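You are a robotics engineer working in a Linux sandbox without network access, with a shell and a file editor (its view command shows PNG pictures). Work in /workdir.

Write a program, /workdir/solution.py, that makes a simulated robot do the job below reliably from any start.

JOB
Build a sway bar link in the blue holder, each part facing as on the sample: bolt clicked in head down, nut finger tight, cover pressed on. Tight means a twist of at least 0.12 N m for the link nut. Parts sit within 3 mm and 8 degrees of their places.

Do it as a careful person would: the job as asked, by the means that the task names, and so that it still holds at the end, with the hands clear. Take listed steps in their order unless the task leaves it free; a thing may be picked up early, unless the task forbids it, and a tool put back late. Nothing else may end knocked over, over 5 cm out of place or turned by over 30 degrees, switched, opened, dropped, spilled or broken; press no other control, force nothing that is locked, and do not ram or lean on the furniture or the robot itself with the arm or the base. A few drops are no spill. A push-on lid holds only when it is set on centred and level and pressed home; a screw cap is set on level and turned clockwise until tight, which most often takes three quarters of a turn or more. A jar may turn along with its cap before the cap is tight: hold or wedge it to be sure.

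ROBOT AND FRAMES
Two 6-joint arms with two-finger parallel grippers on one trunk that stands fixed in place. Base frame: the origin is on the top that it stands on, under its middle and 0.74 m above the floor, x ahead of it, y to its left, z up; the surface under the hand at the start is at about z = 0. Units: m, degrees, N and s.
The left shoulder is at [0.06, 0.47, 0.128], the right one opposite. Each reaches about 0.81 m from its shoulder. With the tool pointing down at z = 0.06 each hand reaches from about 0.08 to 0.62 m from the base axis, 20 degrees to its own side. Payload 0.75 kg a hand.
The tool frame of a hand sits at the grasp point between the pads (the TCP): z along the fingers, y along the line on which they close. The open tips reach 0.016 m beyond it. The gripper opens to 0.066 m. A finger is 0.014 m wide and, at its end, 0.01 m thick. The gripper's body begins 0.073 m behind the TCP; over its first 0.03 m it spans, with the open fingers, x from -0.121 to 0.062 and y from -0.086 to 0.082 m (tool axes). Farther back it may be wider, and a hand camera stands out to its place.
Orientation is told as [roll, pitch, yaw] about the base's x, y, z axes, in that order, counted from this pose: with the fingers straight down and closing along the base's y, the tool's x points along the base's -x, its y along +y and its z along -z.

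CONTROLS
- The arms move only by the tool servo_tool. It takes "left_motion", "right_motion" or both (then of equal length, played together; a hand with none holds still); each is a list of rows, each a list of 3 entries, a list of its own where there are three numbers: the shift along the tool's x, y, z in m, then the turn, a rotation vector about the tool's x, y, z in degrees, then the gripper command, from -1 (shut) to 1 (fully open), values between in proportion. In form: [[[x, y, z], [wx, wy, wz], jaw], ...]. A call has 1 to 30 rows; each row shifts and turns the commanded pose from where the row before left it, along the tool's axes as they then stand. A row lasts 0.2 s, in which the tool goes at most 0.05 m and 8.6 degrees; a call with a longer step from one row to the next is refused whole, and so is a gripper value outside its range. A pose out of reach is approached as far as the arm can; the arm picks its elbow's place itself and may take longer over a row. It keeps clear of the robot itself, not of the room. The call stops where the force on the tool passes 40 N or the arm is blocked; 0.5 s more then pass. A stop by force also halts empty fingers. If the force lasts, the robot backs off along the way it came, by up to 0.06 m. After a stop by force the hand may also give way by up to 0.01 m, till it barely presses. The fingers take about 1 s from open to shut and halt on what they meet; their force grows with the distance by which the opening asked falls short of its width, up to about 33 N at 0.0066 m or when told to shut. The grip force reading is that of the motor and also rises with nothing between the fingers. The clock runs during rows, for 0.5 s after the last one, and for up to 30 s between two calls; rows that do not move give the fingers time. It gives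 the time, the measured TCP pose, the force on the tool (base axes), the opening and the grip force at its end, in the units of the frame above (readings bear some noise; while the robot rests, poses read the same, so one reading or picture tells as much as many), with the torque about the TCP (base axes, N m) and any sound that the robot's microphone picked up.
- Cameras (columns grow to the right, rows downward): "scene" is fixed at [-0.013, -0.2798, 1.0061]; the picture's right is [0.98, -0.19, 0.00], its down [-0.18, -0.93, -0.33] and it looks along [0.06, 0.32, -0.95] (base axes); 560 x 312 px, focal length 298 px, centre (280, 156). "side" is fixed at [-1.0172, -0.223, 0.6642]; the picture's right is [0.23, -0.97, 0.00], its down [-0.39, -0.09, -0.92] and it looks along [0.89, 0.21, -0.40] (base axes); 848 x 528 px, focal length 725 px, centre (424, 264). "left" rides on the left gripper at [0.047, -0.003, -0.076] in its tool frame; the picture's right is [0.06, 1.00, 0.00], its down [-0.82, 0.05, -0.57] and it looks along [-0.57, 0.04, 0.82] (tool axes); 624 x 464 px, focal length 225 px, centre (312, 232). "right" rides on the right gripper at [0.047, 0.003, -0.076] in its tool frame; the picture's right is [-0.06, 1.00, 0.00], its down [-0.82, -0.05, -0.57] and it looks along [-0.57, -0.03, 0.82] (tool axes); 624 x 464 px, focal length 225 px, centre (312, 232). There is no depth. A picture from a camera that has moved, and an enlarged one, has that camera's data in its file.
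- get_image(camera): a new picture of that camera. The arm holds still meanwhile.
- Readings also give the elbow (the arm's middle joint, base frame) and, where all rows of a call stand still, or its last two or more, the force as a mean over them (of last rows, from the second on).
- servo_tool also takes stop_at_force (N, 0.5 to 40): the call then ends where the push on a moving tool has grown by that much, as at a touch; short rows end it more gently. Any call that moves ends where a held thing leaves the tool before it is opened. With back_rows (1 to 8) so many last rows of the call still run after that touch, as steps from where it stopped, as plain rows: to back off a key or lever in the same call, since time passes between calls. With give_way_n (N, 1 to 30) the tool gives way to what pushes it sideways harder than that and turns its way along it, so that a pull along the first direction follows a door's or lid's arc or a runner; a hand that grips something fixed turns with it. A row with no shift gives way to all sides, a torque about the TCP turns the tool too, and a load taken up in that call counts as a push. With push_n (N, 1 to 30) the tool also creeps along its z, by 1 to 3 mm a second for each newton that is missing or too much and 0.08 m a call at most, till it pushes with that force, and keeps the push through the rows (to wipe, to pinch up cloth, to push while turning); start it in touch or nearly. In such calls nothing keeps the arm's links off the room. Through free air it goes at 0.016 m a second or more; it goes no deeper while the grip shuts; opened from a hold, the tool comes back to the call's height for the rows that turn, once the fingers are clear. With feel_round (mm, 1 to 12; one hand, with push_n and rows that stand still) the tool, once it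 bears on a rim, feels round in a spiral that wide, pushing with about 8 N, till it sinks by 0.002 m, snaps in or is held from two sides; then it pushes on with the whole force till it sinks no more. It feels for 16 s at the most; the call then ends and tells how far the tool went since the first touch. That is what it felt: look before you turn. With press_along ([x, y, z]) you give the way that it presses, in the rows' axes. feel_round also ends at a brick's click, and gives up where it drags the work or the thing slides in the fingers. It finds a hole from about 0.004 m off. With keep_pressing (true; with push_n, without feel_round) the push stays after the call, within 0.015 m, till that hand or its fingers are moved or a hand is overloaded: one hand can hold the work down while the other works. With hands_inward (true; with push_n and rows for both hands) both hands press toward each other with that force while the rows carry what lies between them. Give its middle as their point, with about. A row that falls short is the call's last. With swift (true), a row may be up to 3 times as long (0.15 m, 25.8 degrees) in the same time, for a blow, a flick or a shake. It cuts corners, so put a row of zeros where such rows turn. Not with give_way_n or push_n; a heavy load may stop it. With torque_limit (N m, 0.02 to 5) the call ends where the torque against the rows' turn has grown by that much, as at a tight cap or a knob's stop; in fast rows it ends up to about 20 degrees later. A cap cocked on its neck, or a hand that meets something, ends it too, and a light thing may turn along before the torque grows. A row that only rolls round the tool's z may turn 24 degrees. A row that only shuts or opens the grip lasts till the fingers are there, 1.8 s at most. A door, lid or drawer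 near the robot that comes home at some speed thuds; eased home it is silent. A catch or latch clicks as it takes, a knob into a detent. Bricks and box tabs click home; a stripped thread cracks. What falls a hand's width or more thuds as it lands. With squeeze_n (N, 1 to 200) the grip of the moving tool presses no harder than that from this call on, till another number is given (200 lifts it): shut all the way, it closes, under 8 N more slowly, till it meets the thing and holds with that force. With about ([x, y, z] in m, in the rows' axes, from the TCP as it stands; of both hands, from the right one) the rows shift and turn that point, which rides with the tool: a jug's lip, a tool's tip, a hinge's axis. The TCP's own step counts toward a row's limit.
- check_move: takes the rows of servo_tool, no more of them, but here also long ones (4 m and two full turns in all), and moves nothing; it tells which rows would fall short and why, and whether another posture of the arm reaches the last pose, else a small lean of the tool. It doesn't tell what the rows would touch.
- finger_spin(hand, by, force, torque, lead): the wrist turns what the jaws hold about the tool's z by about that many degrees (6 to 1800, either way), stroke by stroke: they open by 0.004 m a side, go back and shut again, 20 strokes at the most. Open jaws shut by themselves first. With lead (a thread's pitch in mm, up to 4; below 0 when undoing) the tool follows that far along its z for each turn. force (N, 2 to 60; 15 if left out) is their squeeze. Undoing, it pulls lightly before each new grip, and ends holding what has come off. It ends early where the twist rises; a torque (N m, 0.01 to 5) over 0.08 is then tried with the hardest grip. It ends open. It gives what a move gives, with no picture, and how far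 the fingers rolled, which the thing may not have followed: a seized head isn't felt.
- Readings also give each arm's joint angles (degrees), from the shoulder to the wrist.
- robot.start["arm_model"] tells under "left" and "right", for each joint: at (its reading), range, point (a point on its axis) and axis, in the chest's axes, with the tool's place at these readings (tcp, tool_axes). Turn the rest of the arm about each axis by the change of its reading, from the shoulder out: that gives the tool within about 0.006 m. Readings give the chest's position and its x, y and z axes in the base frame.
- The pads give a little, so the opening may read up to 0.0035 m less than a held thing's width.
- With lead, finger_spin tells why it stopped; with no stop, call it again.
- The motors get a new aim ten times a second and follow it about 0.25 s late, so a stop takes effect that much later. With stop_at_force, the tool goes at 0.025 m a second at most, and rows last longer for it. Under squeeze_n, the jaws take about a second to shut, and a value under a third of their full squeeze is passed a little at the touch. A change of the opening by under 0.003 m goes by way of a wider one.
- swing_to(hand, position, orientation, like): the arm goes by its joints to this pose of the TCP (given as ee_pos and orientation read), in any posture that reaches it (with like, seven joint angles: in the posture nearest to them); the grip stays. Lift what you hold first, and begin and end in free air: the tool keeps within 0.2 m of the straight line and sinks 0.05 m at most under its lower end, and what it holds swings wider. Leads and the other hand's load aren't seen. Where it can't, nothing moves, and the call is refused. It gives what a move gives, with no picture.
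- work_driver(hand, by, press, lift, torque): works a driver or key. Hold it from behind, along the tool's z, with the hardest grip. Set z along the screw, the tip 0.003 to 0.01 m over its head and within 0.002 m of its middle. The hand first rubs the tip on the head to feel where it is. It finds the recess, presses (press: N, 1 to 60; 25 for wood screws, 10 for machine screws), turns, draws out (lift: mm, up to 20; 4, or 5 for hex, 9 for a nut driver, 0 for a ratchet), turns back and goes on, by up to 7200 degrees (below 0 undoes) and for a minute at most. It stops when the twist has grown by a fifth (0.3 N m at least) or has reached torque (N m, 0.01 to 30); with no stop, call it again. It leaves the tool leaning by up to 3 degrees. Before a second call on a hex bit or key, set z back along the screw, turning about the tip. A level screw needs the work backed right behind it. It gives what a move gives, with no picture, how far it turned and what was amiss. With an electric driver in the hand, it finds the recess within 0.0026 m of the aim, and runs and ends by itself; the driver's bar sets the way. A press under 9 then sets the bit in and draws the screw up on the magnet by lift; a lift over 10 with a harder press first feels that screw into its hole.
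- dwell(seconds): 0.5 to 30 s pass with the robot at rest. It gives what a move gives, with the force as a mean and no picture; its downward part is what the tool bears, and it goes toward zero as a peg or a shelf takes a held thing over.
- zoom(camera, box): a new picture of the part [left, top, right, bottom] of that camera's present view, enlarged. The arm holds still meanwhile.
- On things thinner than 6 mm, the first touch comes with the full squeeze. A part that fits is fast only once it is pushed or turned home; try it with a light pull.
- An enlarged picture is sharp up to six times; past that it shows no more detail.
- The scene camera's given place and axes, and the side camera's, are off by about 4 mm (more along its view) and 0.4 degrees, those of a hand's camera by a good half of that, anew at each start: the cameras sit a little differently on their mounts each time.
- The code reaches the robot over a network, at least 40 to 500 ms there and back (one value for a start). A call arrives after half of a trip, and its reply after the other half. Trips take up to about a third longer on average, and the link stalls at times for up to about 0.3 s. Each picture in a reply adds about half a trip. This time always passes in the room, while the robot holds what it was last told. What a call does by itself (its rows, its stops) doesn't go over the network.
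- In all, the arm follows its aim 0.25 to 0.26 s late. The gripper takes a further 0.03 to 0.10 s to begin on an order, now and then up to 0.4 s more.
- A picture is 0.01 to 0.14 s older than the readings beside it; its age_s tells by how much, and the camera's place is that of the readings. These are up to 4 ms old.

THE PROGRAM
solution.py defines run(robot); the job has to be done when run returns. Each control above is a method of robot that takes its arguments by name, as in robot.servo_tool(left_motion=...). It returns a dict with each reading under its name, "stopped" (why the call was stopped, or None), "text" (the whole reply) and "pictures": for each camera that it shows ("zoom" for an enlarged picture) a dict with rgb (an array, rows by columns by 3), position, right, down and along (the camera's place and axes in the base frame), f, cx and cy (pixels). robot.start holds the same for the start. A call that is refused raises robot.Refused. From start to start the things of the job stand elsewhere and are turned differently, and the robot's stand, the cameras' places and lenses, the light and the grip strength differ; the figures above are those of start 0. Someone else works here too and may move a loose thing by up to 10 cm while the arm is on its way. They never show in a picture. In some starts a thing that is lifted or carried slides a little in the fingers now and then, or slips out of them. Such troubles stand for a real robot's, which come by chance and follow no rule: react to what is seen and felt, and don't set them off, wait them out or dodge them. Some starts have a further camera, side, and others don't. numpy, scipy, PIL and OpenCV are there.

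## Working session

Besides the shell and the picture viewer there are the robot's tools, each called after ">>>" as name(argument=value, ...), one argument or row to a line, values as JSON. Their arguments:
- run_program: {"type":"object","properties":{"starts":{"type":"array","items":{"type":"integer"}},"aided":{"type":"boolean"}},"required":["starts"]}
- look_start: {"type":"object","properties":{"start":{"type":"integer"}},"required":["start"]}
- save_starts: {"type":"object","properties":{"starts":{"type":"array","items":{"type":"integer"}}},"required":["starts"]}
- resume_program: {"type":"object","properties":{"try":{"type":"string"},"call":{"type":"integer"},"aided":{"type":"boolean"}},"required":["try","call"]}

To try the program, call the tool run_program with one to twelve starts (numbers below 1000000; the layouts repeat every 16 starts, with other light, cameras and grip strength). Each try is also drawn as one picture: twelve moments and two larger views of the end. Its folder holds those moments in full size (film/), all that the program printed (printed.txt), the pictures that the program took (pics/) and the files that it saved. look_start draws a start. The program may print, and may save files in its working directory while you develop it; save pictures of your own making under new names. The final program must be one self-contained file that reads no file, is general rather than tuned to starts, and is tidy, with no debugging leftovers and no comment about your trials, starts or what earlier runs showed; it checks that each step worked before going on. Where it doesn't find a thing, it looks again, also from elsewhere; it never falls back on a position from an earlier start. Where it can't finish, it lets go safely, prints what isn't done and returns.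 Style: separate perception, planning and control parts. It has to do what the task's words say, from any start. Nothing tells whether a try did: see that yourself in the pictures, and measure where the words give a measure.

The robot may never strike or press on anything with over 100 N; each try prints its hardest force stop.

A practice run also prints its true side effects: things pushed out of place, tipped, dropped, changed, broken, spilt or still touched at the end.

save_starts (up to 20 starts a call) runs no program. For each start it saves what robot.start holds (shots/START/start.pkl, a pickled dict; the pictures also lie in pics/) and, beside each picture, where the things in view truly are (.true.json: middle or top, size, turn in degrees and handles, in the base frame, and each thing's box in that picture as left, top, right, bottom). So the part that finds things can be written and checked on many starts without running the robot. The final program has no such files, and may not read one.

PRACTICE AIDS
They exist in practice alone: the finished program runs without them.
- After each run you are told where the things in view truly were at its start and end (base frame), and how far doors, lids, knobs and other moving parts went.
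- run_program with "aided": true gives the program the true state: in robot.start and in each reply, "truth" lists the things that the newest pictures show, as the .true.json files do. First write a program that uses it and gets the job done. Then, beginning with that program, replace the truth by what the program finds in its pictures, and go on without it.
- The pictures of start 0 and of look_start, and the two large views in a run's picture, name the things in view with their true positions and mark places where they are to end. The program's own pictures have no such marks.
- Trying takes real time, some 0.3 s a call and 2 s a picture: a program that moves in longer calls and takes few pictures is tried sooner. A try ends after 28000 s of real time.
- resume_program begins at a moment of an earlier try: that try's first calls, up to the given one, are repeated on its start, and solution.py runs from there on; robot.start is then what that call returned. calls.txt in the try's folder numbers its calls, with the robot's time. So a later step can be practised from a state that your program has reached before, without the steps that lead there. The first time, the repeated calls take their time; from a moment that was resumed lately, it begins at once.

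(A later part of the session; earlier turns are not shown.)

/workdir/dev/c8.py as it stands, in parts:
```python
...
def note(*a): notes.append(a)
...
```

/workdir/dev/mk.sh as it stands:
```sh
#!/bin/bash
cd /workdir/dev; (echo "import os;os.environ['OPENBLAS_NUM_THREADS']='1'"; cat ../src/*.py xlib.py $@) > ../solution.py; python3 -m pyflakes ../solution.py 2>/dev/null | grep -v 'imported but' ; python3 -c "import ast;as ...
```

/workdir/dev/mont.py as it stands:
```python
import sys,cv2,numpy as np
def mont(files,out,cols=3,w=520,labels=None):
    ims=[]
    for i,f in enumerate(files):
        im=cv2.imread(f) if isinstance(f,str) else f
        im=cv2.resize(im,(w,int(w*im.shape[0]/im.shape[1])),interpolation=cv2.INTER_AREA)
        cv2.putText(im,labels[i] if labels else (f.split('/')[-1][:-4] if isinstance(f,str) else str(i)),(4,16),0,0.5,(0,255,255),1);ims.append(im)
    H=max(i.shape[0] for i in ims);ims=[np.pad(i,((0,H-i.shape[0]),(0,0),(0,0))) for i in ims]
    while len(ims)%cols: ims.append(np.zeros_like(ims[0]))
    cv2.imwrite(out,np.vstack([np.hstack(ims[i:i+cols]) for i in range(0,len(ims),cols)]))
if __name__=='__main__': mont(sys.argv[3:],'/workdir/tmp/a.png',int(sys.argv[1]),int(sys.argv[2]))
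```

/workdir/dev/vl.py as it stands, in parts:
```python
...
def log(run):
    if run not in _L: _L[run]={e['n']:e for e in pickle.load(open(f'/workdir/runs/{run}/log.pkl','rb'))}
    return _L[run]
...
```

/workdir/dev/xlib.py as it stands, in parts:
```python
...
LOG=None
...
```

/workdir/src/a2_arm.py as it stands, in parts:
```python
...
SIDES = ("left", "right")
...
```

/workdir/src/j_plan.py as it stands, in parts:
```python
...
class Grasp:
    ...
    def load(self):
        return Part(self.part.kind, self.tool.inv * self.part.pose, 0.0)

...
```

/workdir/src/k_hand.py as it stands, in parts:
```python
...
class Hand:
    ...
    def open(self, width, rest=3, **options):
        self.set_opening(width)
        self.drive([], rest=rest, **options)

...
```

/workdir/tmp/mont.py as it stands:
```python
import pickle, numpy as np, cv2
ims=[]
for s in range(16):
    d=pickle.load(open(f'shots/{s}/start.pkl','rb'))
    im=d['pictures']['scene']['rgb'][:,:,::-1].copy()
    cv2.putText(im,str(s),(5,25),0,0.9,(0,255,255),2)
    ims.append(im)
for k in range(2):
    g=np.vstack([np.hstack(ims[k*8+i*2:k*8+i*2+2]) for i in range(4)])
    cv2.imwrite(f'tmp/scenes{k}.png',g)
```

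```bash
cd /workdir/dev; cat > /tmp/a.py <<'EOF'
import sys; sys.path.insert(0,'/workdir/dev')
from vl import *
for run in ('031_start88','031_start81','031_start83'):
    L=log(run); k=[n for n,e in L.items() if 'torque' in str(e['r'].get('stopped'))]
    print(run,k)
    for n in range(k[0]-9,k[0]+3):
        e=L[n];r=e['r']
        if e['fn']!='servo_tool': continue
        side=[s for s in SIDES if s+'_motion' in e['args']][0];rows=e['args'][side+'_motion']
        print(n,len(rows),'turn %.1f'%sum(x[1][2] for x in rows),e['args'].get('torque_limit'),r['clock'],r[side+'_joint angles'][-1],r[side+'_wrist_torque'],r[side+'_force'],r[side+'_width'],r[side+'_gripper_force'],(r['stopped'] or '')[:20])
EOF
python3 /tmp/a.py; cd ../runs; for s in 81 83; do grep -E 'stroke|rolled' 031_start$s/notes.txt | cut -c1-130; done; cd ../dev; python3 mont.py 2 1200 ../runs/031_start86/im_0231.png ../runs/031_start86/im_0259.png
```

```text
031_start88 [485]
476 5 turn 0.3 None 987.3 -148.7 [0.26, 0.06, 0.0] [-2.8, -23.5, -7.5] 0.0275 0.1 
477 7 turn -0.1 None 989.5 -148.7 [-0.29, -0.06, 0.04] [4.0, 28.7, 7.4] 0.0274 0.0 
478 7 turn 0.1 None 991.7 -148.7 [-0.28, 0.16, -0.03] [-1.4, -10.3, -0.1] 0.0274 0.0 
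479 3 turn 0.0 None 993.3 -148.7 [0.32, 0.06, 0.01] [-2.3, -22.7, -1.7] 0.0165 20.4 
480 3 turn 0.0 None 994.8 -148.7 [-0.22, -0.11, -0.02] [-1.2, -6.1, 5.7] 0.0165 20.5 
481 30 turn 71.2 0.2 1002.4 -78.0 [-0.56, -0.09, 0.08] [1.9, 18.3, 18.3] 0.0165 20.3 
482 30 turn 71.2 0.2 1012.8 -7.1 [0.38, -0.23, 0.11] [-2.4, -21.7, -0.1] 0.0165 20.2 
483 30 turn 71.2 0.2 1024.0 63.6 [-0.6, -0.07, 0.21] [2.2, 9.8, 13.4] 0.0165 20.0 
484 30 turn 71.2 0.2 1034.1 135.7 [-0.37, -0.12, 0.01] [0.9, -6.8, 6.1] 0.017 20.0 
485 6 turn 14.2 0.2 1036.5 147.5 [0.18, -0.21, -0.05] [0.1, 1.1, 3.4] 0.0164 19.8 stopped in row 6 (ri
486 1 turn 0.0 None 1037.5 147.4 [-0.06, -0.18, 0.02] [-0.3, 2.2, 1.6] 0.0164 19.9 
487 3 turn 0.0 None 1039.0 147.3 [0.22, 0.05, 0.06] [-2.5, -8.1, -4.7] 0.0284 0.1 
031_start81 [567]
559 4 turn 0.9 None 1127.8 148.4 [0.29, -0.05, 0.01] [2.1, -11.8, -0.2] 0.0281 0.1 
560 1 turn 0.4 None 1128.9 148.3 [0.41, -0.01, -0.02] [1.3, -14.6, 1.6] 0.0281 0.0 
561 5 turn 0.1 None 1130.7 148.0 [0.01, 0.07, -0.06] [-0.3, 5.1, 0.5] 0.0281 0.0 
562 2 turn 0.3 None 1132.0 147.6 [0.36, -0.01, 0.02] [0.2, -2.7, 1.4] 0.0281 0.0 
563 1 turn -1.5 None 1133.1 148.9 [0.38, 0.14, -0.03] [-0.5, 6.9, -1.0] 0.0281 0.1 
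564 3 turn 0.0 None 1134.8 149.1 [0.01, -0.03, -0.07] [-2.2, 13.5, -1.1] 0.0157 32.8 
565 4 turn 0.2 None 1136.6 149.1 [-0.49, -0.1, 0.02] [-4.3, 21.0, 0.6] 0.0157 32.6 
566 30 turn 71.4 0.2 1143.5 78.1 [-0.22, -0.01, 0.06] [-1.5, 10.0, 2.6] 0.0157 32.9 
567 30 turn 71.4 0.2 1150.7 32.7 [0.13, 0.04, -0.01] [0.8, -4.6, 1.7] 0.0158 32.8 stopped in row 20 (l
568 1 turn 0.0 None 1151.7 32.9 [0.1, 0.01, 0.04] [0.3, -4.0, 2.4] 0.0158 32.9 
569 3 turn 0.0 None 1153.8 32.9 [0.15, 0.0, 0.01] [0.6, -4.6, 1.8] 0.0283 0.1 
031_start83 [502]
493 3 turn 0.0 None 1022.3 -150.5 [0.33, -0.03, 0.05] [-0.7, 2.0, 0.4] 0.0284 0.1 
494 30 turn -209.5 None 1029.1 58.3 [0.31, 0.05, -0.01] [0.5, 0.0, 2.1] 0.0284 0.0 
495 13 turn -90.8 None 1032.6 148.8 [-0.15, 0.03, -0.04] [0.3, 2.6, -0.4] 0.0284 0.0 
497 7 turn 0.6 None 1037.0 148.8 [0.34, -0.05, 0.09] [2.6, -23.4, 6.8] 0.0284 0.0 
498 3 turn 0.2 None 1038.3 148.8 [-0.3, 0.04, 0.03] [1.0, -9.0, 0.0] 0.0284 0.0 
499 3 turn 0.0 None 1040.1 148.8 [0.15, 0.06, 0.02] [1.4, -14.3, 3.1] 0.0164 29.1 
500 6 turn 0.1 None 1042.2 148.8 [0.23, 0.25, -0.04] [0.1, 0.9, 8.3] 0.0164 28.4 
501 30 turn 71.4 0.2 1049.0 77.5 [0.14, -0.1, 0.08] [-2.0, 13.1, 1.1] 0.0164 28.8 
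502 30 turn 71.4 0.2 1057.5 33.4 [-0.11, 0.05, -0.04] [-1.0, 0.0, -0.5] 0.0164 28.8 stopped in row 20 (l
503 1 turn 0.0 None 1058.5 33.6 [-0.19, 0.11, 0.01] [0.4, -0.3, -1.0] 0.016 28.5 
504 3 turn 0.0 None 1060.1 33.6 [-0.26, -0.15, -0.01] [-1.1, 11.3, -6.3] 0.0282 0.1 
[485] rolled back [ 0.19  1.54 -4.66]
[488] stroke False 150.34158344311 [-1.08  0.19 -1.68] [139.89   0.4  183.86] [-0.31 -0.23  0.09] 0.0161
[503] stroke False 149.90057080222377 [-0.38 -0.79 -1.71] [139.99  -0.67 184.96] [-0.24  0.07  0.03] 0.016
[513] stroke False 149.9760027614811 [-0.89 -0.36 -1.52] [139.75  -0.32 183.78] [-0.09 -0.02  0.06] 0.016
[522] stroke False 150.03188685684324 [-0.23 -0.58 -1.51] [140.2   -0.47 182.64] [0.2  0.04 0.07] 0.0161
[532] stroke False 149.91045508645476 [-0.51 -0.39 -1.45] [140.08  -0.28 181.43] [-0.34  0.02  0.05] 0.0156
[541] stroke False 150.57174124068737 [-0.35  0.   -1.43] [140.34   0.06 180.13] [-0.04 -0.06  0.05] 0.0164
[553] stroke False 150.67080719691978 [-0.34 -0.51 -1.23] [140.21  -0.39 179.2 ] [-0.4  -0.02  0.03] 0.0161
[567] stroke True -32.754842319180064 [ 0.85 -0.56 -0.8 ] [141.31  -0.64 178.4 ] [ 0.13  0.04 -0.01] 0.0158
[408] rolled back [ 1.38  3.14 -3.84]
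[411] stroke False 150.23215680886938 [-3.54 -0.59 -2.37] [123.62   1.13 184.38] [-0.02  0.19  0.04] 0.016
[421] stroke False 150.2864530749817 [-0.65 -0.45 -1.62] [124.98  -0.64 185.32] [ 0.22 -0.07  0.06] 0.0163
[437] stroke False 150.26184384900594 [-0.61 -0.68 -1.83] [124.8   -0.88 183.95] [-0.21 -0.03  0.03] 0.0159
[453] stroke False 150.2045657512063 [-0.42 -0.43 -1.34] [125.    -0.66 183.37] [-0.28 -0.07  0.04] 0.0161
[463] stroke False 150.00840867392407 [-0.62 -0.65 -1.76] [124.87  -0.97 181.48] [-0.17 -0.07  0.02] 0.0162
[477] stroke False 150.14473921879352 [-0.36 -0.42 -1.27] [125.04  -0.75 180.91] [-0.09  0.14  0.02] 0.0159
[491] stroke False 150.4390529814169 [-0.68 -0.4  -1.84] [124.74  -0.55 179.11] [-0.25 -0.05  0.05] 0.0161
[502] stroke True -33.478041245842284 [ 0.55 -1.24 -0.6 ] [126.03  -1.41 178.91] [-0.11  0.05 -0.04] 0.0164
```

View /workdir/tmp/a.png

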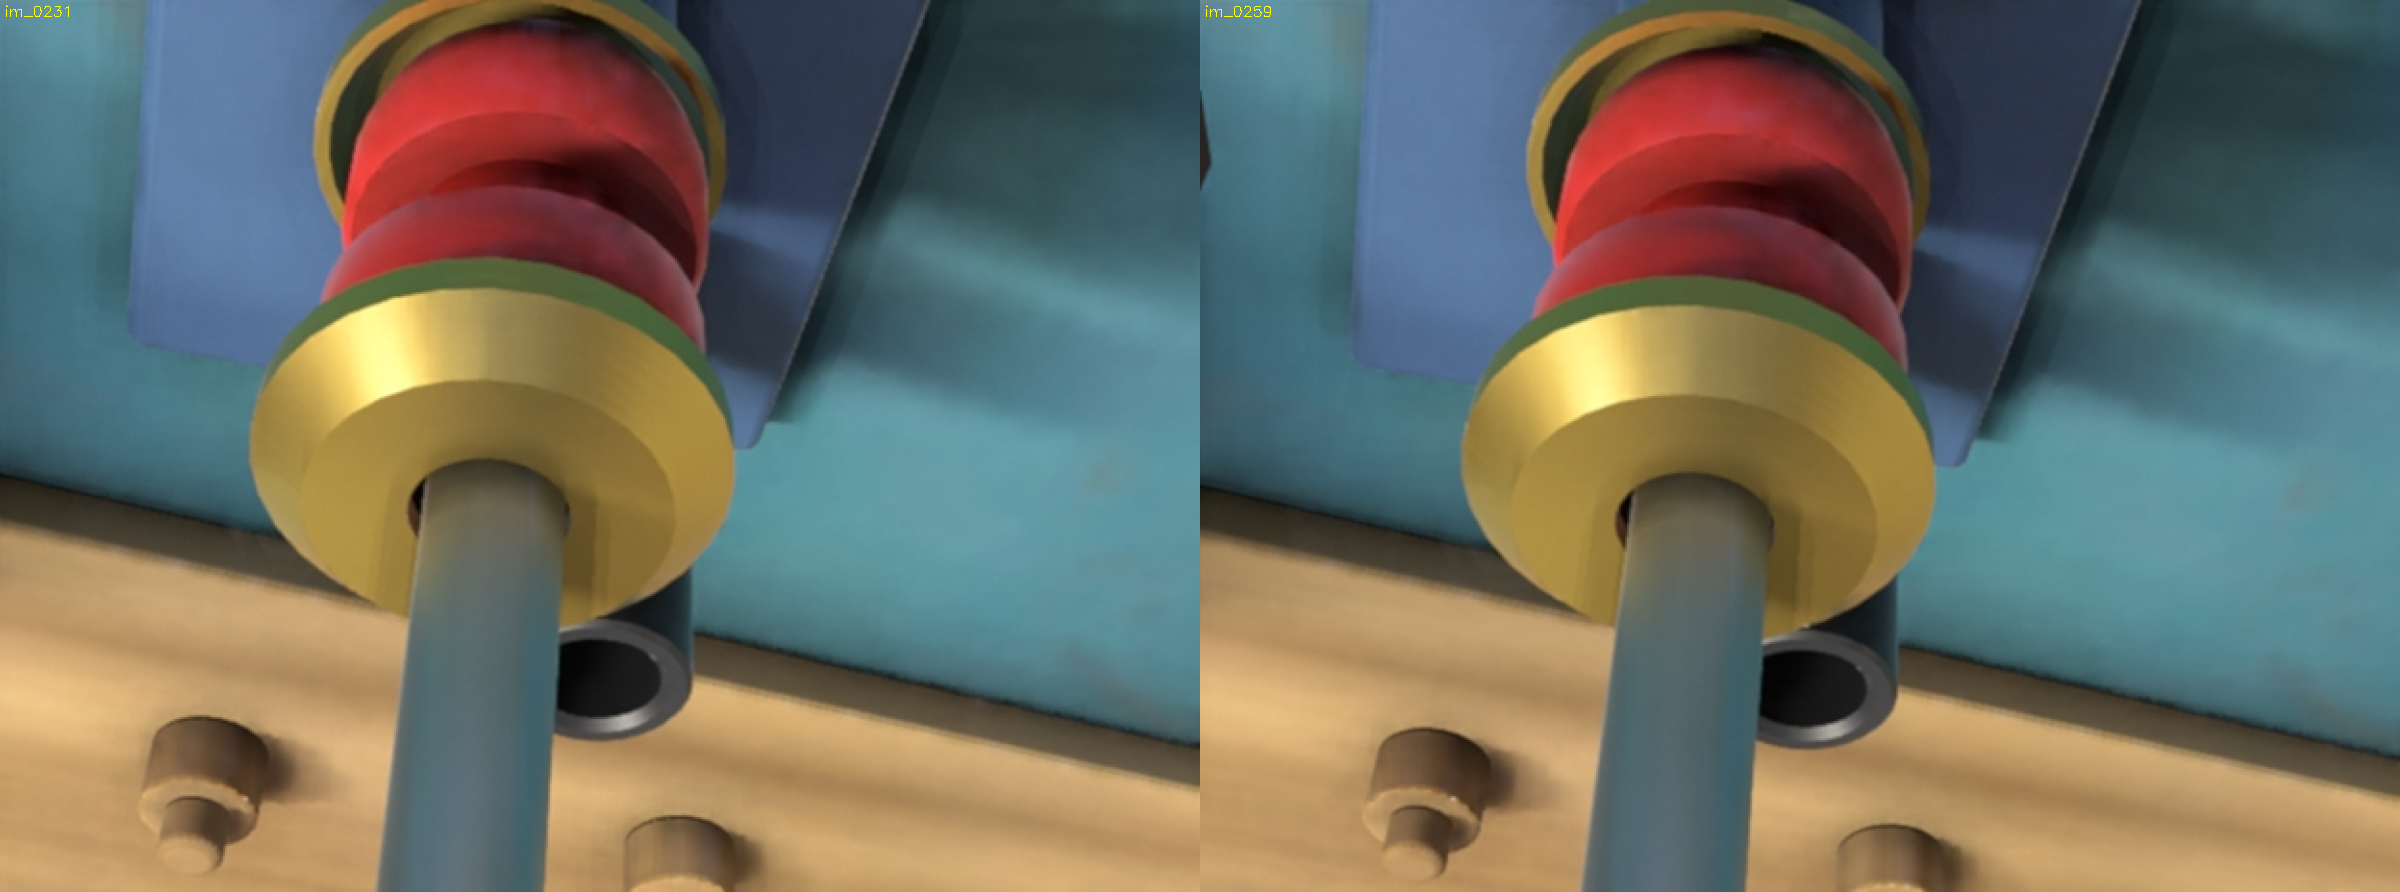

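```bash
cd /workdir/dev; sed -n '564,567p' ../runs/031_start81/calls.txt | cut -c1-150; cat > t1.py <<'EOF'
def main(robot):
    tot=0
    for k in range(34):
        d=12 if k<6 else 5
        tot+=d
        r=robot.servo_tool(left_motion=[[[0,0,0],[0,0,d/3],-1]]*3+[[[0,0,0],[0,0,0],-1]]*3)
        note(tot,r['left_joint angles'][-1],r['left_wrist_torque'],r['left_width'],r['left_ee_pos'],r['stopped'],[l for l in r['text'].splitlines() if 'heard' in l])
        if abs(r['left_wrist_torque'][2])>0.7: break
EOF
cp ../src/o_job.py /tmp/o_job.py; ./mk.sh t1.py >/dev/null
```

```text
564 1134.8 s servo_tool
565 1136.6 s servo_tool
566 1143.5 s servo_tool
567 1150.7 s servo_tool
```

>>> resume_program(
  try="031_start81",
  call=565,
)

```text
start 81: the program ran to its end; ended at 1196 s after 34 calls; force stops 0; side effects: link washer is still touched; link nut is still touched; picture: runs/032_start81/film.png
truly, at the start (base frame, m): dished washer middle [0.177, -0.175, 0.023], turned 97.0 degrees; red bushing middle [-0.013, -0.219, 0.01], turned -97.0 degrees; red bushing middle [0.151, 0.164, 0.029], turned 92.0 degrees; dished washer middle [0.018, 0.223, 0.018], turned 92.0 degrees; black spacer middle [0.151, -0.088, 0.028], turned 28.0 degrees; dished washer middle [0.086, 0.161, 0.023], turned 92.0 degrees; red bushing middle [0.008, 0.307, 0.01], turned 73.0 degrees; red bushing middle [0.112, -0.183, 0.029], turned 97.0 degrees; dished washer middle [0.249, -0.231, 0.018], turned 97.0 degrees; long link bolt middle [0.121, -0.248, 0.091], turned 97.0 degrees; link nut middle [0.148, 0.229, 0.023], turned 92.0 degrees; yellow nut cover middle [0.222, 0.051, 0.009], turned 139.0 degrees; bolt board middle [0.181, -0.21, 0.017], turned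 97.0 degrees; nut board middle [0.084, 0.196, 0.013], turned 92.0 degrees
truly, at the end (base frame, m): dished washer middle [0.129, -0.001, 0.132], turned 76.0 degrees; red bushing middle [0.13, 0.0, 0.141], turned -179.0 degrees; red bushing middle [0.129, 0.0, 0.062], turned 71.0 degrees; dished washer middle [0.13, 0.0, 0.07], turned 94.0 degrees; black spacer middle [0.13, 0.0, 0.101], turned 19.0 degrees; dished washer middle [0.129, 0.0, 0.032], turned 55.0 degrees; red bushing middle [0.129, 0.0, 0.041], turned -126.0 degrees; red bushing middle [0.13, -0.001, 0.161], turned 38.0 degrees; dished washer middle [0.13, 0.0, 0.17], turned 61.0 degrees; long link bolt middle [0.13, 0.0, 0.104], turned 91.0 degrees; link nut middle [0.13, 0.0, 0.177], turned 67.0 degrees; yellow nut cover middle [0.222, 0.051, 0.009], turned 139.0 degrees; sample link middle [-0.09, 0.09, 0.094], turned 90.0 degrees; nut board middle [0.084, 0.197, 0.013], turned 92.0 degrees; bolt board middle [0.18, -0.211, 0.017], turned 98.0 degrees; sample sign middle [-0.09, 0.215, 0.023], turned 90.0 degrees
```

```bash
cd /workdir/runs; cat $(ls -d 032*)/notes.txt
```

```text
[1] 12 137.1 [0.22, -0.06, 0.07] 0.0161 [0.1386, 0.0089, 0.1918] None []
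[2] 24 125.0 [0.13, 0.0, 0.05] 0.0161 [0.1387, 0.0088, 0.1918] None []
[3] 36 113.1 [0.27, 0.0, 0.08] 0.0161 [0.1388, 0.0087, 0.1917] None []
[4] 48 101.1 [0.13, -0.02, 0.03] 0.0161 [0.1388, 0.0085, 0.1916] None []
[5] 60 89.2 [0.36, -0.02, 0.06] 0.0161 [0.1389, 0.0084, 0.1916] None []
[6] 72 77.2 [-0.3, -0.09, 0.03] 0.0161 [0.1392, 0.008, 0.1914] None []
[7] 77 72.3 [-0.3, 0.01, 0.03] 0.0161 [0.1392, 0.0079, 0.1914] None []
[8] 82 67.3 [-0.38, -0.02, 0.08] 0.0161 [0.1392, 0.0079, 0.1914] None []
[9] 87 62.2 [-0.35, -0.04, 0.09] 0.0161 [0.1391, 0.0078, 0.1913] None []
[10] 92 57.3 [-0.41, -0.03, 0.1] 0.0161 [0.1391, 0.0077, 0.1913] None []
[11] 97 52.3 [-0.31, -0.01, 0.06] 0.0161 [0.1391, 0.0077, 0.1913] None []
[12] 102 47.2 [-0.33, -0.02, 0.09] 0.0161 [0.1391, 0.0076, 0.1913] None []
[13] 107 42.5 [0.43, -0.02, 0.13] 0.0161 [0.139, 0.0075, 0.1912] None []
[14] 112 37.5 [0.15, 0.12, 0.14] 0.0162 [0.139, 0.0075, 0.1912] None []
[15] 117 32.9 [-0.03, -0.02, 0.18] 0.0162 [0.139, 0.0076, 0.1911] None []
[16] 122 27.6 [-0.08, 0.01, 0.23] 0.0164 [0.1389, 0.0076, 0.1911] None []
[17] 127 22.9 [0.06, 0.0, 0.27] 0.0165 [0.1389, 0.0076, 0.1911] None []
[18] 132 18.0 [-0.34, 0.03, 0.3] 0.0169 [0.1388, 0.0075, 0.191] None []
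[19] 137 12.8 [-0.45, 0.01, 0.26] 0.0169 [0.1387, 0.0073, 0.1909] None []
[20] 142 7.8 [0.42, 0.21, 0.27] 0.0174 [0.1388, 0.0068, 0.1907] None []
[21] 147 3.1 [0.16, 0.09, 0.26] 0.0179 [0.1387, 0.0069, 0.1906] None []
[22] 152 -2.0 [0.11, 0.09, 0.28] 0.018 [0.1385, 0.0069, 0.1904] None []
[23] 157 -7.4 [-0.07, 0.05, 0.21] 0.0179 [0.1384, 0.0069, 0.1902] None []
[24] 162 -12.4 [0.36, 0.18, 0.19] 0.018 [0.1381, 0.0068, 0.1899] None []
[25] 167 -17.7 [-0.35, -0.03, 0.12] 0.018 [0.138, 0.0067, 0.1898] None []
[26] 172 -22.8 [0.13, 0.15, 0.07] 0.0182 [0.1379, 0.0072, 0.1897] None []
[27] 177 -28.1 [-0.13, 0.12, 0.01] 0.018 [0.1378, 0.0069, 0.1896] None []
[28] 182 -33.5 [0.03, 0.05, -0.09] 0.0175 [0.1377, 0.0069, 0.1894] None []
[29] 187 -37.9 [-0.38, 0.11, 0.05] 0.0159 [0.1377, 0.007, 0.1894] None []
[30] 192 -42.9 [0.46, 0.08, 0.06] 0.0159 [0.1377, 0.0071, 0.1893] None []
[31] 197 -47.8 [-0.11, -0.23, 0.09] 0.0159 [0.1376, 0.0072, 0.1893] None []
[32] 202 -53.0 [-0.04, -0.2, 0.09] 0.0159 [0.1375, 0.0073, 0.1893] None []
[33] 207 -57.8 [-0.39, 0.02, 0.09] 0.0159 [0.1375, 0.0073, 0.1893] None []
[34] 212 -62.8 [0.32, 0.02, 0.12] 0.0159 [0.1374, 0.0074, 0.1892] None []
```

```bash
cd /workdir/dev; cat > t1.py <<'EOF'
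def main(robot):
    tot=0
    def st():
        robot.get_image(camera='left')
        T=LOG.truth or []
        f=lambda n:[(round(t['centre'][2]*1000,1),t['yaw']) for t in T if n in t['name'] and t['centre'][2]>0.1 and abs(t['centre'][0]-0.13)<0.01][-2:]
        return f('link nut'),f('washer'),f('bolt')
    robot.get_image(camera='left');note([t for t in LOG.truth if 'link nut' in t['name']])
    for k in range(36):
        d=24 if k<4 else 6
        tot+=d
        r=robot.servo_tool(left_motion=[[[0,0,0],[0,0,d/3],-1]]*3+[[[0,0,0],[0,0,0],-1]]*3)
        note(tot,r['left_joint angles'][-1],r['left_wrist_torque'][2],r['left_width'],r['left_ee_pos'][2],st(),r['stopped'] or '',[l for l in r['text'].splitlines() if 'heard' in l] or '')
        if abs(r['left_wrist_torque'][2])>0.7: break
EOF
./mk.sh t1.py >/dev/null
```

```text
(no output)
```

>>> resume_program(
  try="031_start81",
  call=565,
  aided=true,
)

```text
start 81: the program ran to its end; ended at 1221 s after 73 calls; force stops 0; side effects: link washer is still touched; link nut is still touched; picture: runs/033_start81/film.png
truly, at the start (base frame, m): dished washer middle [0.177, -0.175, 0.023], turned 97.0 degrees; red bushing middle [-0.013, -0.219, 0.01], turned -97.0 degrees; red bushing middle [0.151, 0.164, 0.029], turned 92.0 degrees; dished washer middle [0.018, 0.223, 0.018], turned 92.0 degrees; black spacer middle [0.151, -0.088, 0.028], turned 28.0 degrees; dished washer middle [0.086, 0.161, 0.023], turned 92.0 degrees; red bushing middle [0.008, 0.307, 0.01], turned 73.0 degrees; red bushing middle [0.112, -0.183, 0.029], turned 97.0 degrees; dished washer middle [0.249, -0.231, 0.018], turned 97.0 degrees; long link bolt middle [0.121, -0.248, 0.091], turned 97.0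 degrees; link nut middle [0.148, 0.229, 0.023], turned 92.0 degrees; yellow nut cover middle [0.222, 0.051, 0.009], turned 139.0 degrees; bolt board middle [0.181, -0.21, 0.017], turned 97.0 degrees; nut board middle [0.084, 0.196, 0.013], turned 92.0 degrees
truly, at the end (base frame, m): dished washer middle [0.129, 0.0, 0.132], turned 69.0 degrees; red bushing middle [0.13, 0.0, 0.141], turned 165.0 degrees; red bushing middle [0.129, 0.0, 0.062], turned 71.0 degrees; dished washer middle [0.13, 0.0, 0.07], turned 94.0 degrees; black spacer middle [0.13, 0.0, 0.101], turned 19.0 degrees; dished washer middle [0.129, 0.0, 0.032], turned 54.0 degrees; red bushing middle [0.129, 0.0, 0.041], turned -126.0 degrees; red bushing middle [0.129, 0.0, 0.161], turned 14.0 degrees; dished washer middle [0.129, 0.0, 0.17], turned 36.0 degrees; long link bolt middle [0.13, 0.0, 0.104], turned 91.0 degrees; link nut middle [0.13, 0.0, 0.177], turned -6.0 degrees; yellow nut cover middle [0.222, 0.051, 0.009], turned 139.0 degrees; nut board middle [0.084, 0.197, 0.013], turned 92.0 degrees; sample link middle [-0.09, 0.09, 0.094], turned 90.0 degrees; bolt board middle [0.18, -0.211, 0.017], turned 98.0 degrees; sample sign middle [-0.09, 0.215, 0.023], turned 90.0 degrees
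```

```bash
cd /workdir/runs; cat $(ls -d 033*)/notes.txt | cut -c1-600
```

```text
[1] [{'name': 'link nut', 'centre': [0.13, 0.0, 0.178], 'size': [0.017, 0.02, 0.008], 'yaw': -141.0, 'tilt': 0, 'foot_top_z': [0.174, 0.182]}]
[3] 24 124.9 0.07 0.0161 0.1918 ([(178.0, -165.0)], [(132.0, 99.0), (170.0, 101.0)], [(104.0, 91.0)])  
[5] 48 101.0 0.07 0.0161 0.1917 ([(178.0, 171.0)], [(132.0, 99.0), (170.0, 101.0)], [(104.0, 91.0)])  
[7] 72 77.2 0.03 0.0161 0.1914 ([(178.0, 147.0)], [(132.0, 98.0), (170.0, 100.0)], [(104.0, 91.0)])  
[9] 96 53.5 0.1 0.0161 0.1913 ([(178.0, 123.0)], [(132.0, 97.0), (170.0, 98.0)], [(104.0, 91.0)])  
[11] 102 47.4 0.05 0.0161 0.1913 ([(178.0, 117.0)], [(132.0, 96.0), (170.0, 97.0)], [(104.0, 91.0)])  
[13] 108 41.5 0.13 0.0161 0.1913 ([(178.0, 111.0)], [(132.0, 95.0), (170.0, 95.0)], [(104.0, 91.0)])  
[15] 114 35.7 0.13 0.0162 0.1912 ([(178.0, 106.0)], [(132.0, 94.0), (170.0, 93.0)], [(104.0, 91.0)])  
[17] 120 29.8 0.23 0.0162 0.1913 ([(178.0, 101.0)], [(132.0, 93.0), (170.0, 91.0)], [(104.0, 91.0)])  
[19] 126 24.0 0.26 0.0165 0.1913 ([(178.0, 96.0)], [(132.0, 91.0), (170.0, 89.0)], [(104.0, 91.0)])  
[21] 132 18.0 0.3 0.0166 0.1912 ([(178.0, 93.0)], [(132.0, 89.0), (170.0, 87.0)], [(104.0, 91.0)])  
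[23] 138 12.1 0.33 0.0172 0.191 ([(178.0, 91.0)], [(132.0, 88.0), (170.0, 85.0)], [(104.0, 91.0)])  
[25] 144 5.9 0.3 0.0177 0.1909 ([(178.0, 89.0)], [(132.0, 87.0), (170.0, 84.0)], [(104.0, 91.0)])  
[27] 150 -0.1 0.23 0.0181 0.1908 ([(178.0, 87.0)], [(132.0, 86.0), (170.0, 82.0)], [(104.0, 91.0)])  
[29] 156 -6.1 0.19 0.0182 0.1904 ([(178.0, 87.0)], [(132.0, 86.0), (170.0, 82.0)], [(104.0, 91.0)])  
[31] 162 -12.2 0.22 0.0183 0.1902 ([(178.0, 86.0)], [(132.0, 86.0), (170.0, 81.0)], [(104.0, 91.0)])  
[33] 168 -18.5 0.11 0.0183 0.1901 ([(178.0, 86.0)], [(132.0, 86.0), (170.0, 81.0)], [(104.0, 91.0)])  
[35] 174 -25.0 0.03 0.0181 0.1899 ([(178.0, 86.0)], [(132.0, 86.0), (170.0, 81.0)], [(104.0, 91.0)])  
[37] 180 -31.2 -0.02 0.0176 0.1899 ([(178.0, 86.0)], [(132.0, 86.0), (170.0, 82.0)], [(104.0, 91.0)])  
[39] 186 -37.6 -0.14 0.0165 0.1898 ([(178.0, 87.0)], [(132.0, 86.0), (170.0, 82.0)], [(104.0, 91.0)])  
[41] 192 -42.7 0.11 0.0162 0.1896 ([(178.0, 87.0)], [(132.0, 86.0), (170.0, 82.0)], [(104.0, 91.0)])  
[43] 198 -48.8 0.08 0.0162 0.1895 ([(178.0, 81.0)], [(132.0, 86.0), (170.0, 80.0)], [(104.0, 91.0)])  
[45] 204 -54.5 0.08 0.0162 0.1895 ([(178.0, 75.0)], [(132.0, 85.0), (170.0, 78.0)], [(104.0, 91.0)])  
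[47] 210 -60.9 0.09 0.0162 0.1895 ([(177.0, 69.0)], [(132.0, 84.0), (170.0, 76.0)], [(104.0, 91.0)])  
[49] 216 -66.7 0.1 0.0162 0.1894 ([(177.0, 63.0)], [(132.0, 83.0), (170.0, 73.0)], [(104.0, 91.0)])  
[51] 222 -72.5 0.09 0.0162 0.1893 ([(177.0, 57.0)], [(132.0, 82.0), (170.0, 70.0)], [(104.0, 91.0)])  
[53] 228 -78.6 0.07 0.0162 0.1893 ([(177.0, 51.0)], [(132.0, 81.0), (170.0, 67.0)], [(104.0, 91.0)])  
[55] 234 -84.6 0.09 0.0162 0.1893 ([(177.0, 45.0)], [(132.0, 80.0), (170.0, 64.0)], [(104.0, 91.0)])  
[57] 240 -90.5 0.1 0.0162 0.1893 ([(177.0, 39.0)], [(132.0, 79.0), (170.0, 61.0)], [(104.0, 91.0)])  
[59] 246 -96.5 0.08 0.0162 0.1893 ([(177.0, 33.0)], [(132.0, 77.0), (170.0, 58.0)], [(104.0, 91.0)])  
[61] 252 -102.7 0.08 0.0162 0.1892 ([(177.0, 27.0)], [(132.0, 76.0), (170.0, 54.0)], [(104.0, 91.0)])  
[63] 258 -108.7 0.13 0.0162 0.189 ([(177.0, 21.0)], [(132.0, 75.0), (170.0, 51.0)], [(104.0, 91.0)])  
[65] 264 -114.3 0.13 0.0162 0.189 ([(177.0, 15.0)], [(132.0, 74.0), (170.0, 48.0)], [(104.0, 91.0)])  
[67] 270 -120.6 0.1 0.0162 0.189 ([(177.0, 9.0)], [(132.0, 72.0), (170.0, 45.0)], [(104.0, 91.0)])  
[69] 276 -126.5 0.08 0.0162 0.1889 ([(177.0, 3.0)], [(132.0, 71.0), (170.0, 41.0)], [(104.0, 91.0)])  
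[71] 282 -132.4 0.11 0.0162 0.1889 ([(177.0, -3.0)], [(132.0, 70.0), (170.0, 38.0)], [(104.0, 91.0)])  
[73] 288 -137.2 0.42 0.0163 0.1889 ([(177.0, -6.0)], [(132.0, 69.0), (170.0, 36.0)], [(104.0, 91.0)])  
```

```bash
cd /workdir/dev; cat > t1.py <<'EOF'
def main(robot):
    tot=0;Z=[0,0,0];OPEN=-0.15
    def st():
        robot.get_image(camera='left')
        T=LOG.truth or []
        f=lambda n:[(round(t['centre'][2]*1000,1),t['yaw']) for t in T if n in t['name'] and t['centre'][2]>0.1 and abs(t['centre'][0]-0.13)<0.01][-1:]
        return f('link nut'),f('washer'),f('bolt')
    def go(rows): return robot.servo_tool(left_motion=rows)
    def say(r): note(tot,r['left_joint angles'][-1],r['left_wrist_torque'][2],r['left_width'],r['left_ee_pos'][2],*st(),r['stopped'] or '',[l for l in r['text'].splitlines() if 'heard' in l] or '')
    r=go([[Z,Z,OPEN]]*4);say(r)
    while r['left_ee_pos'][2]<0.1935: r=go([[[0,0,-0.001],Z,OPEN]]*2);note(r['left_ee_pos'])
    r=go([[[0,0,0.002],Z,OPEN]]*3);say(r)
    r=go([[Z,Z,-1]]*5);say(r)
    for k in range(34):
        d=24 if k<4 else 8
        tot+=d
        r=go([[Z,[0,0,d/3],-1]]*3+[[Z,Z,-1]]*3);say(r)
        if r['left_joint angles'][-1]<-160: break
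EOF
./mk.sh t1.py >/dev/null
```

```text
(no output)
```

>>> resume_program(
  try="031_start81",
  call=565,
  aided=true,
)

```text
start 81: the program ran to its end; ended at 1221 s after 72 calls; force stops 0; side effects: link washer is still touched; link nut is still touched; picture: runs/034_start81/film.png
truly, at the start (base frame, m): dished washer middle [0.177, -0.175, 0.023], turned 97.0 degrees; red bushing middle [-0.013, -0.219, 0.01], turned -97.0 degrees; red bushing middle [0.151, 0.164, 0.029], turned 92.0 degrees; dished washer middle [0.018, 0.223, 0.018], turned 92.0 degrees; black spacer middle [0.151, -0.088, 0.028], turned 28.0 degrees; dished washer middle [0.086, 0.161, 0.023], turned 92.0 degrees; red bushing middle [0.008, 0.307, 0.01], turned 73.0 degrees; red bushing middle [0.112, -0.183, 0.029], turned 97.0 degrees; dished washer middle [0.249, -0.231, 0.018], turned 97.0 degrees; long link bolt middle [0.121, -0.248, 0.091], turned 97.0 degrees; link nut middle [0.148, 0.229, 0.023], turned 92.0 degrees; yellow nut cover middle [0.222, 0.051, 0.009], turned 139.0 degrees; bolt board middle [0.181, -0.21, 0.017], turned 97.0 degrees; nut board middle [0.084, 0.196, 0.013], turned 92.0 degrees
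truly, at the end (base frame, m): dished washer middle [0.13, 0.0, 0.132], turned 79.0 degrees; red bushing middle [0.13, 0.0, 0.141], turned 176.0 degrees; red bushing middle [0.129, 0.0, 0.062], turned 77.0 degrees; dished washer middle [0.13, 0.0, 0.07], turned 103.0 degrees; black spacer middle [0.13, 0.0, 0.101], turned 29.0 degrees; dished washer middle [0.129, 0.0, 0.032], turned 57.0 degrees; red bushing middle [0.129, 0.0, 0.041], turned -122.0 degrees; red bushing middle [0.129, 0.0, 0.161], turned -13.0 degrees; dished washer middle [0.13, 0.001, 0.17], turned 7.0 degrees; long link bolt middle [0.13, 0.0, 0.104], turned 91.0 degrees; link nut middle [0.13, 0.0, 0.177], turned 12.0 degrees; yellow nut cover middle [0.222, 0.051, 0.009], turned 139.0 degrees; bolt board middle [0.18, -0.211, 0.017], turned 98.0 degrees; nut board middle [0.084, 0.197, 0.013], turned 92.0 degrees; sample link middle [-0.09, 0.09, 0.094], turned 90.0 degrees; sample sign middle [-0.09, 0.215, 0.023], turned 90.0 degrees
```

```bash
cd /workdir/runs; cat $(ls -d 034*)/notes.txt | cut -c1-200
```

```text
[2] 0 149.0 0.0 0.0279 0.1918 [(178.0, -141.0)] [(170.0, 101.0)] [(104.0, 91.0)]  
[3] [0.1383, 0.009, 0.1886]
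[4] [0.1384, 0.0089, 0.1886]
[5] [0.1386, 0.0085, 0.1914]
[6] [0.1385, 0.0082, 0.1935]
[8] 0 149.0 0.01 0.0279 0.1904 [(178.0, -141.0)] [(170.0, 101.0)] [(104.0, 91.0)]  
[10] 0 149.0 0.02 0.0161 0.1897 [(178.0, -141.0)] [(170.0, 101.0)] [(104.0, 91.0)]  
[12] 24 125.4 0.08 0.0161 0.1897 [(178.0, -165.0)] [(170.0, 79.0)] [(104.0, 91.0)]  
[14] 48 101.2 0.06 0.0161 0.1898 [(178.0, 171.0)] [(170.0, 55.0)] [(104.0, 91.0)]  
[16] 72 77.0 0.07 0.0161 0.1898 [(178.0, 147.0)] [(170.0, 46.0)] [(104.0, 91.0)]  
[18] 96 53.2 0.07 0.0161 0.1897 [(178.0, 123.0)] [(170.0, 42.0)] [(104.0, 91.0)]  
[20] 104 45.3 0.09 0.0161 0.1896 [(178.0, 115.0)] [(170.0, 40.0)] [(104.0, 91.0)]  
[22] 112 37.5 0.09 0.0161 0.1895 [(178.0, 107.0)] [(170.0, 37.0)] [(104.0, 91.0)]  
[24] 120 29.3 0.1 0.0161 0.1895 [(178.0, 99.0)] [(170.0, 34.0)] [(104.0, 91.0)]  
[26] 128 21.5 0.09 0.0161 0.1895 [(178.0, 91.0)] [(170.0, 32.0)] [(104.0, 91.0)]  
[28] 136 13.2 0.11 0.0161 0.1896 [(178.0, 83.0)] [(170.0, 29.0)] [(104.0, 91.0)]  
[30] 144 5.2 0.04 0.0161 0.1896 [(178.0, 75.0)] [(170.0, 27.0)] [(104.0, 91.0)]  
[32] 152 -2.8 0.08 0.0161 0.1895 [(177.0, 67.0)] [(170.0, 25.0)] [(104.0, 91.0)]  
[34] 160 -10.7 0.12 0.0161 0.1895 [(177.0, 59.0)] [(170.0, 23.0)] [(104.0, 91.0)]  
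[36] 168 -19.0 0.09 0.0161 0.1895 [(177.0, 51.0)] [(170.0, 21.0)] [(104.0, 91.0)]  
[38] 176 -27.0 0.04 0.0161 0.1895 [(177.0, 43.0)] [(170.0, 18.0)] [(104.0, 91.0)]  
[40] 184 -34.5 0.09 0.0161 0.1894 [(177.0, 36.0)] [(170.0, 16.0)] [(104.0, 91.0)]  
[42] 192 -42.7 0.06 0.0161 0.1894 [(177.0, 27.0)] [(170.0, 13.0)] [(104.0, 91.0)]  
[44] 200 -50.6 0.12 0.0161 0.1893 [(177.0, 19.0)] [(170.0, 10.0)] [(104.0, 91.0)]  
[46] 208 -58.1 0.27 0.0162 0.1893 [(177.0, 12.0)] [(170.0, 8.0)] [(104.0, 91.0)]  
[48] 216 -65.3 0.45 0.0169 0.1894 [(177.0, 12.0)] [(170.0, 7.0)] [(104.0, 91.0)]  
[50] 224 -73.9 0.33 0.018 0.1894 [(177.0, 12.0)] [(170.0, 7.0)] [(104.0, 91.0)]  
[52] 232 -82.1 0.24 0.0184 0.1893 [(177.0, 12.0)] [(170.0, 7.0)] [(104.0, 91.0)]  
[54] 240 -90.6 0.13 0.0185 0.1892 [(177.0, 12.0)] [(170.0, 7.0)] [(104.0, 91.0)]  
[56] 248 -98.9 0.09 0.0182 0.1893 [(177.0, 12.0)] [(170.0, 7.0)] [(104.0, 91.0)]  
[58] 256 -107.5 -0.05 0.0169 0.1894 [(177.0, 16.0)] [(170.0, 9.0)] [(104.0, 91.0)]  
[60] 264 -114.7 0.14 0.0162 0.1892 [(177.0, 15.0)] [(170.0, 8.0)] [(104.0, 91.0)]  
[62] 272 -121.8 0.42 0.016 0.1891 [(177.0, 12.0)] [(170.0, 7.0)] [(104.0, 91.0)]  
[64] 280 -129.7 0.41 0.0168 0.1891 [(177.0, 12.0)] [(170.0, 7.0)] [(104.0, 91.0)]  
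[66] 288 -138.4 0.29 0.0171 0.189 [(177.0, 12.0)] [(170.0, 7.0)] [(104.0, 91.0)]  
[68] 296 -146.8 0.13 0.0152 0.189 [(177.0, 12.0)] [(170.0, 7.0)] [(104.0, 91.0)]  
[70] 304 -154.5 0.19 0.0138 0.189 [(177.0, 12.0)] [(170.0, 7.0)] [(104.0, 91.0)]  
[72] 312 -162.1 0.28 0.0131 0.1889 [(177.0, 12.0)] [(170.0, 7.0)] [(104.0, 91.0)]  
```

```bash
cd /workdir/dev; cat > t1.py <<'EOF'
def main(robot):
    tot=0;Z=[0,0,0];OPEN=-0.15
    def st():
        robot.get_image(camera='left')
        T=LOG.truth or []
        f=lambda n:[(round(t['centre'][2]*1000,1),t['yaw'],t['tilt']) for t in T if n in t['name'] and t['centre'][2]>0.1 and abs(t['centre'][0]-0.13)<0.01][-1:]
        return f('link nut'),f('washer'),f('bolt'),[t['foot_top_z'] for t in T if 'bolt' in t['name']][:1]
    def go(rows): return robot.servo_tool(left_motion=rows)
    def say(r): note(tot,r['left_joint angles'][-1],r['left_wrist_torque'][2],r['left_width'],r['left_ee_pos'][2],*st(),r['stopped'] or '',[l for l in r['text'].splitlines() if 'heard' in l] or '')
    for d in (24,24,24,24,6,6,6,6,6):
        tot+=d
        r=go([[Z,[0,0,d/3],-1]]*3+[[Z,Z,-1]]*3)
        if tot>100: say(r)
    r=robot.zoom(camera='left',box=[240,150,396,266])
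    r=go([[[0,0,-0.003],Z,-1]]+[[Z,Z,-1]]*2);say(r)
    r=go([[Z,Z,OPEN]]*4);say(r)
    r=robot.zoom(camera='left',box=[240,150,396,266])
    r=go([[Z,Z,-1]]*5);say(r)
    for k in range(16):
        d=6 if k<6 else 10
        tot+=d
        r=go([[Z,[0,0,d/3],-1]]*3+[[Z,Z,-1]]*3);say(r)
        if r['left_width']>0.0172: break
EOF
./mk.sh t1.py >/dev/null
```

```text
(no output)
```

>>> resume_program(
  try="031_start81",
  call=565,
  aided=true,
)

```text
start 81: the program ran to its end; ended at 1164 s after 28 calls; force stops 0; side effects: link nut is still touched; picture: runs/035_start81/film.png
truly, at the start (base frame, m): dished washer middle [0.177, -0.175, 0.023], turned 97.0 degrees; red bushing middle [-0.013, -0.219, 0.01], turned -97.0 degrees; red bushing middle [0.151, 0.164, 0.029], turned 92.0 degrees; dished washer middle [0.018, 0.223, 0.018], turned 92.0 degrees; black spacer middle [0.151, -0.088, 0.028], turned 28.0 degrees; dished washer middle [0.086, 0.161, 0.023], turned 92.0 degrees; red bushing middle [0.008, 0.307, 0.01], turned 73.0 degrees; red bushing middle [0.112, -0.183, 0.029], turned 97.0 degrees; dished washer middle [0.249, -0.231, 0.018], turned 97.0 degrees; long link bolt middle [0.121, -0.248, 0.091], turned 97.0 degrees; link nut middle [0.148, 0.229, 0.023], turned 92.0 degrees; yellow nut cover middle [0.222, 0.051, 0.009], turned 139.0 degrees; bolt board middle [0.181, -0.21, 0.017], turned 97.0 degrees; nut board middle [0.084, 0.196, 0.013], turned 92.0 degrees
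truly, at the end (base frame, m): dished washer middle [0.13, 0.0, 0.132], turned 87.0 degrees; red bushing middle [0.13, 0.0, 0.141], turned -163.0 degrees; red bushing middle [0.129, 0.0, 0.062], turned 75.0 degrees; dished washer middle [0.13, 0.0, 0.07], turned 100.0 degrees; black spacer middle [0.13, 0.0, 0.101], turned 26.0 degrees; dished washer middle [0.129, 0.0, 0.032], turned 56.0 degrees; red bushing middle [0.129, 0.0, 0.041], turned -123.0 degrees; red bushing middle [0.13, 0.0, 0.161], turned 59.0 degrees; dished washer middle [0.13, 0.001, 0.17], turned 83.0 degrees; long link bolt middle [0.13, 0.0, 0.104], turned 91.0 degrees; link nut middle [0.13, 0.0, 0.178], turned 89.0 degrees; yellow nut cover middle [0.222, 0.051, 0.009], turned 139.0 degrees; sample link middle [-0.09, 0.09, 0.094], turned 90.0 degrees; nut board middle [0.084, 0.197, 0.013], turned 92.0 degrees; bolt board middle [0.18, -0.211, 0.017], turned 98.0 degrees; sample sign middle [-0.09, 0.215, 0.023], turned 90.0 degrees
```

```bash
cd /workdir/runs; cat $(ls -d 035*)/notes.txt | cut -c1-200; ls 035*/im_*|tr '\n' ' '
```

```text
[6] 102 47.4 0.1 0.0161 0.1915 [(178.0, 117.0, 0)] [(170.0, 97.0, 180)] [(104.0, 91.0, 0)] [[0.022, 0.186]]  
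[8] 108 41.5 0.16 0.0161 0.1915 [(178.0, 111.0, 0)] [(170.0, 95.0, 180)] [(104.0, 91.0, 0)] [[0.022, 0.186]]  
[10] 114 35.7 0.15 0.0162 0.1914 [(178.0, 106.0, 0)] [(170.0, 93.0, 180)] [(104.0, 91.0, 0)] [[0.022, 0.186]]  
[12] 120 29.8 0.21 0.0162 0.1913 [(178.0, 101.0, 0)] [(170.0, 91.0, 180)] [(104.0, 91.0, 0)] [[0.022, 0.186]]  
[14] 126 24.1 0.27 0.0165 0.1913 [(178.0, 96.0, 0)] [(170.0, 89.0, 180)] [(104.0, 91.0, 0)] [[0.022, 0.186]]  
[17] 126 23.6 0.19 0.0165 0.1913 [(178.0, 96.0, 0)] [(170.0, 89.0, 180)] [(104.0, 91.0, 0)] [[0.022, 0.186]]  
[19] 126 23.8 0.02 0.0282 0.1911 [(178.0, 95.0, 0)] [(170.0, 88.0, 180)] [(104.0, 91.0, 0)] [[0.022, 0.186]]  
[22] 126 24.0 0.08 0.016 0.191 [(178.0, 95.0, 0)] [(170.0, 88.0, 180)] [(104.0, 91.0, 0)] [[0.022, 0.186]]  
[24] 132 18.3 0.3 0.0165 0.191 [(178.0, 93.0, 0)] [(170.0, 86.0, 180)] [(104.0, 91.0, 0)] [[0.022, 0.186]]  
[26] 138 12.1 0.29 0.0172 0.191 [(178.0, 91.0, 0)] [(170.0, 85.0, 180)] [(104.0, 91.0, 0)] [[0.022, 0.186]]  
[28] 144 6.0 0.27 0.0176 0.1907 [(178.0, 89.0, 0)] [(170.0, 83.0, 180)] [(104.0, 91.0, 0)] [[0.022, 0.186]]  
035_start81/im_0006.png 035_start81/im_0008.png 035_start81/im_0010.png 035_start81/im_0012.png 035_start81/im_0014.png 035_start81/im_0015.png 035_start81/im_0017.png 035_start81/im_0019.png 035_start81/im_0020.png 035_start81/im_0022.png 035_start81/im_0024.png 035_start81/im_0026.png 035_start81/im_0028.png 
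```

```bash
cd /workdir/dev; cat > /tmp/a.py <<'EOF'
import pickle,glob,numpy as np
out={}
for f in sorted(glob.glob('/workdir/runs/*/log.pkl')):
    try: L=pickle.load(open(f,'rb'))
    except Exception: continue
    g=[max(e['r'].get(s+'_gripper_force',0) for e in L) for s in ('left','right')] if L else [0,0]
    if max(g)>8: out[f.split('start')[1].split('/')[0]]=g
print(out)
EOF
python3 /tmp/a.py; cat > t1.py <<'EOF'
def main(robot):
    tot=0;Z=[0,0,0];OPEN=-0.15;S='right'
    def st():
        robot.get_image(camera=S)
        T=LOG.truth or []
        f=lambda n:[(round(t['centre'][2]*1000,1),t['yaw']) for t in T if n in t['name'] and t['centre'][2]>0.1 and abs(t['centre'][0]-0.12)<0.01][-1:]
        return f('link nut'),f('washer')
    def go(rows): return robot.servo_tool(**{S+'_motion':rows})
    def say(r): note(tot,r[S+'_joint angles'][-1],r[S+'_wrist_torque'][2],r[S+'_width'],r[S+'_ee_pos'][2],*st(),r['stopped'] or '',[l for l in r['text'].splitlines() if 'heard' in l] or '')
    for k in range(26):
        d=24 if k<3 else 8
        tot+=d
        r=go([[Z,[0,0,d/3],-1]]*3+[[Z,Z,-1]]*3);say(r)
        if r[S+'_width']>0.0184: break
EOF
./mk.sh t1.py >/dev/null
```

```text
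{'7': [25.9, 0.2], '29': [0.1, 33.3], '33': [0.1, 33.3], '35': [24.8, 24.6], '38': [33.6, 0.2], '43': [27.9, 27.4], '46': [28.5, 28.8], '49': [0.2, 21.7], '51': [26.4, 26.8], '81': [33.6, 0.2], '83': [29.7, 29.5], '86': [33.4, 33.5], '88': [20.7, 20.6]}
```

>>> resume_program(
  try="031_start88",
  call=480,
  aided=true,
)

```text
start 88: the program ran to its end; ended at 1051 s after 52 calls; force stops 0; side effects: link bushing on the floor; picture: runs/036_start88/film.png
truly, at the start (base frame, m): dished washer middle [0.047, 0.209, 0.023], turned -96.0 degrees; red bushing middle [0.216, -0.016, 0.01], turned 173.0 degrees; red bushing middle [0.047, -0.157, 0.029], turned -81.0 degrees; dished washer middle [0.185, -0.201, 0.018], turned -81.0 degrees; black spacer middle [0.282, 0.077, 0.028], turned 33.0 degrees; dished washer middle [0.111, -0.147, 0.023], turned -81.0 degrees; red bushing middle [0.159, 0.124, 0.01], turned 114.0 degrees; red bushing middle [0.112, 0.202, 0.029], turned -96.0 degrees; dished washer middle [-0.011, 0.28, 0.018], turned -96.0 degrees; long link bolt middle [0.119, 0.266, 0.091], turned -96.0 degrees; link nut middle [0.057, -0.221, 0.023], turned -81.0 degrees; yellow nut cover middle [0.289, -0.134, 0.009], turned 140.0 degrees; washer fluid jug middle [0.54, -0.42, 0.135], turned -82.0 degrees; grease tube middle [0.54, 0.41, 0.075], turned -96.0 degrees; sample sign middle [0.34, -0.165, 0.023], turned -90.0 degrees; bolt board middle [0.051, 0.243, 0.017], turned -96.0 degrees
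truly, at the end (base frame, m): dished washer middle [0.063, 0.063, 0.004], turned -150.0 degrees; red bushing middle [-0.024, 0.106, 0.01], turned -93.0 degrees; red bushing middle [-0.494, 0.591, -0.727], turned -161.0 degrees; dished washer middle [0.101, 0.113, 0.009], turned 12.0 degrees; black spacer middle [0.056, 0.037, 0.008], turned -105.0 degrees; dished washer middle [-0.01, 0.065, 0.004], turned -33.0 degrees; red bushing middle [0.008, 0.091, 0.01], turned 26.0 degrees; red bushing middle [0.024, 0.065, 0.013], turned -124.0 degrees; dished washer middle [0.063, 0.063, 0.008], turned 0.0 degrees; long link bolt middle [0.058, 0.088, 0.02], turned -125.0 degrees; link nut middle [0.056, 0.01, 0.004], turned -170.0 degrees; yellow nut cover middle [0.289, -0.134, 0.009], turned 140.0 degrees; bolt board middle [0.051, 0.244, 0.017], turned -96.0 degrees; sample link middle [0.34, -0.04, 0.094], turned -90.0 degrees; nut board middle [0.116, -0.182, 0.013], turned -81.0 degrees; sample sign middle [0.34, -0.165, 0.023], turned -90.0 degrees
```

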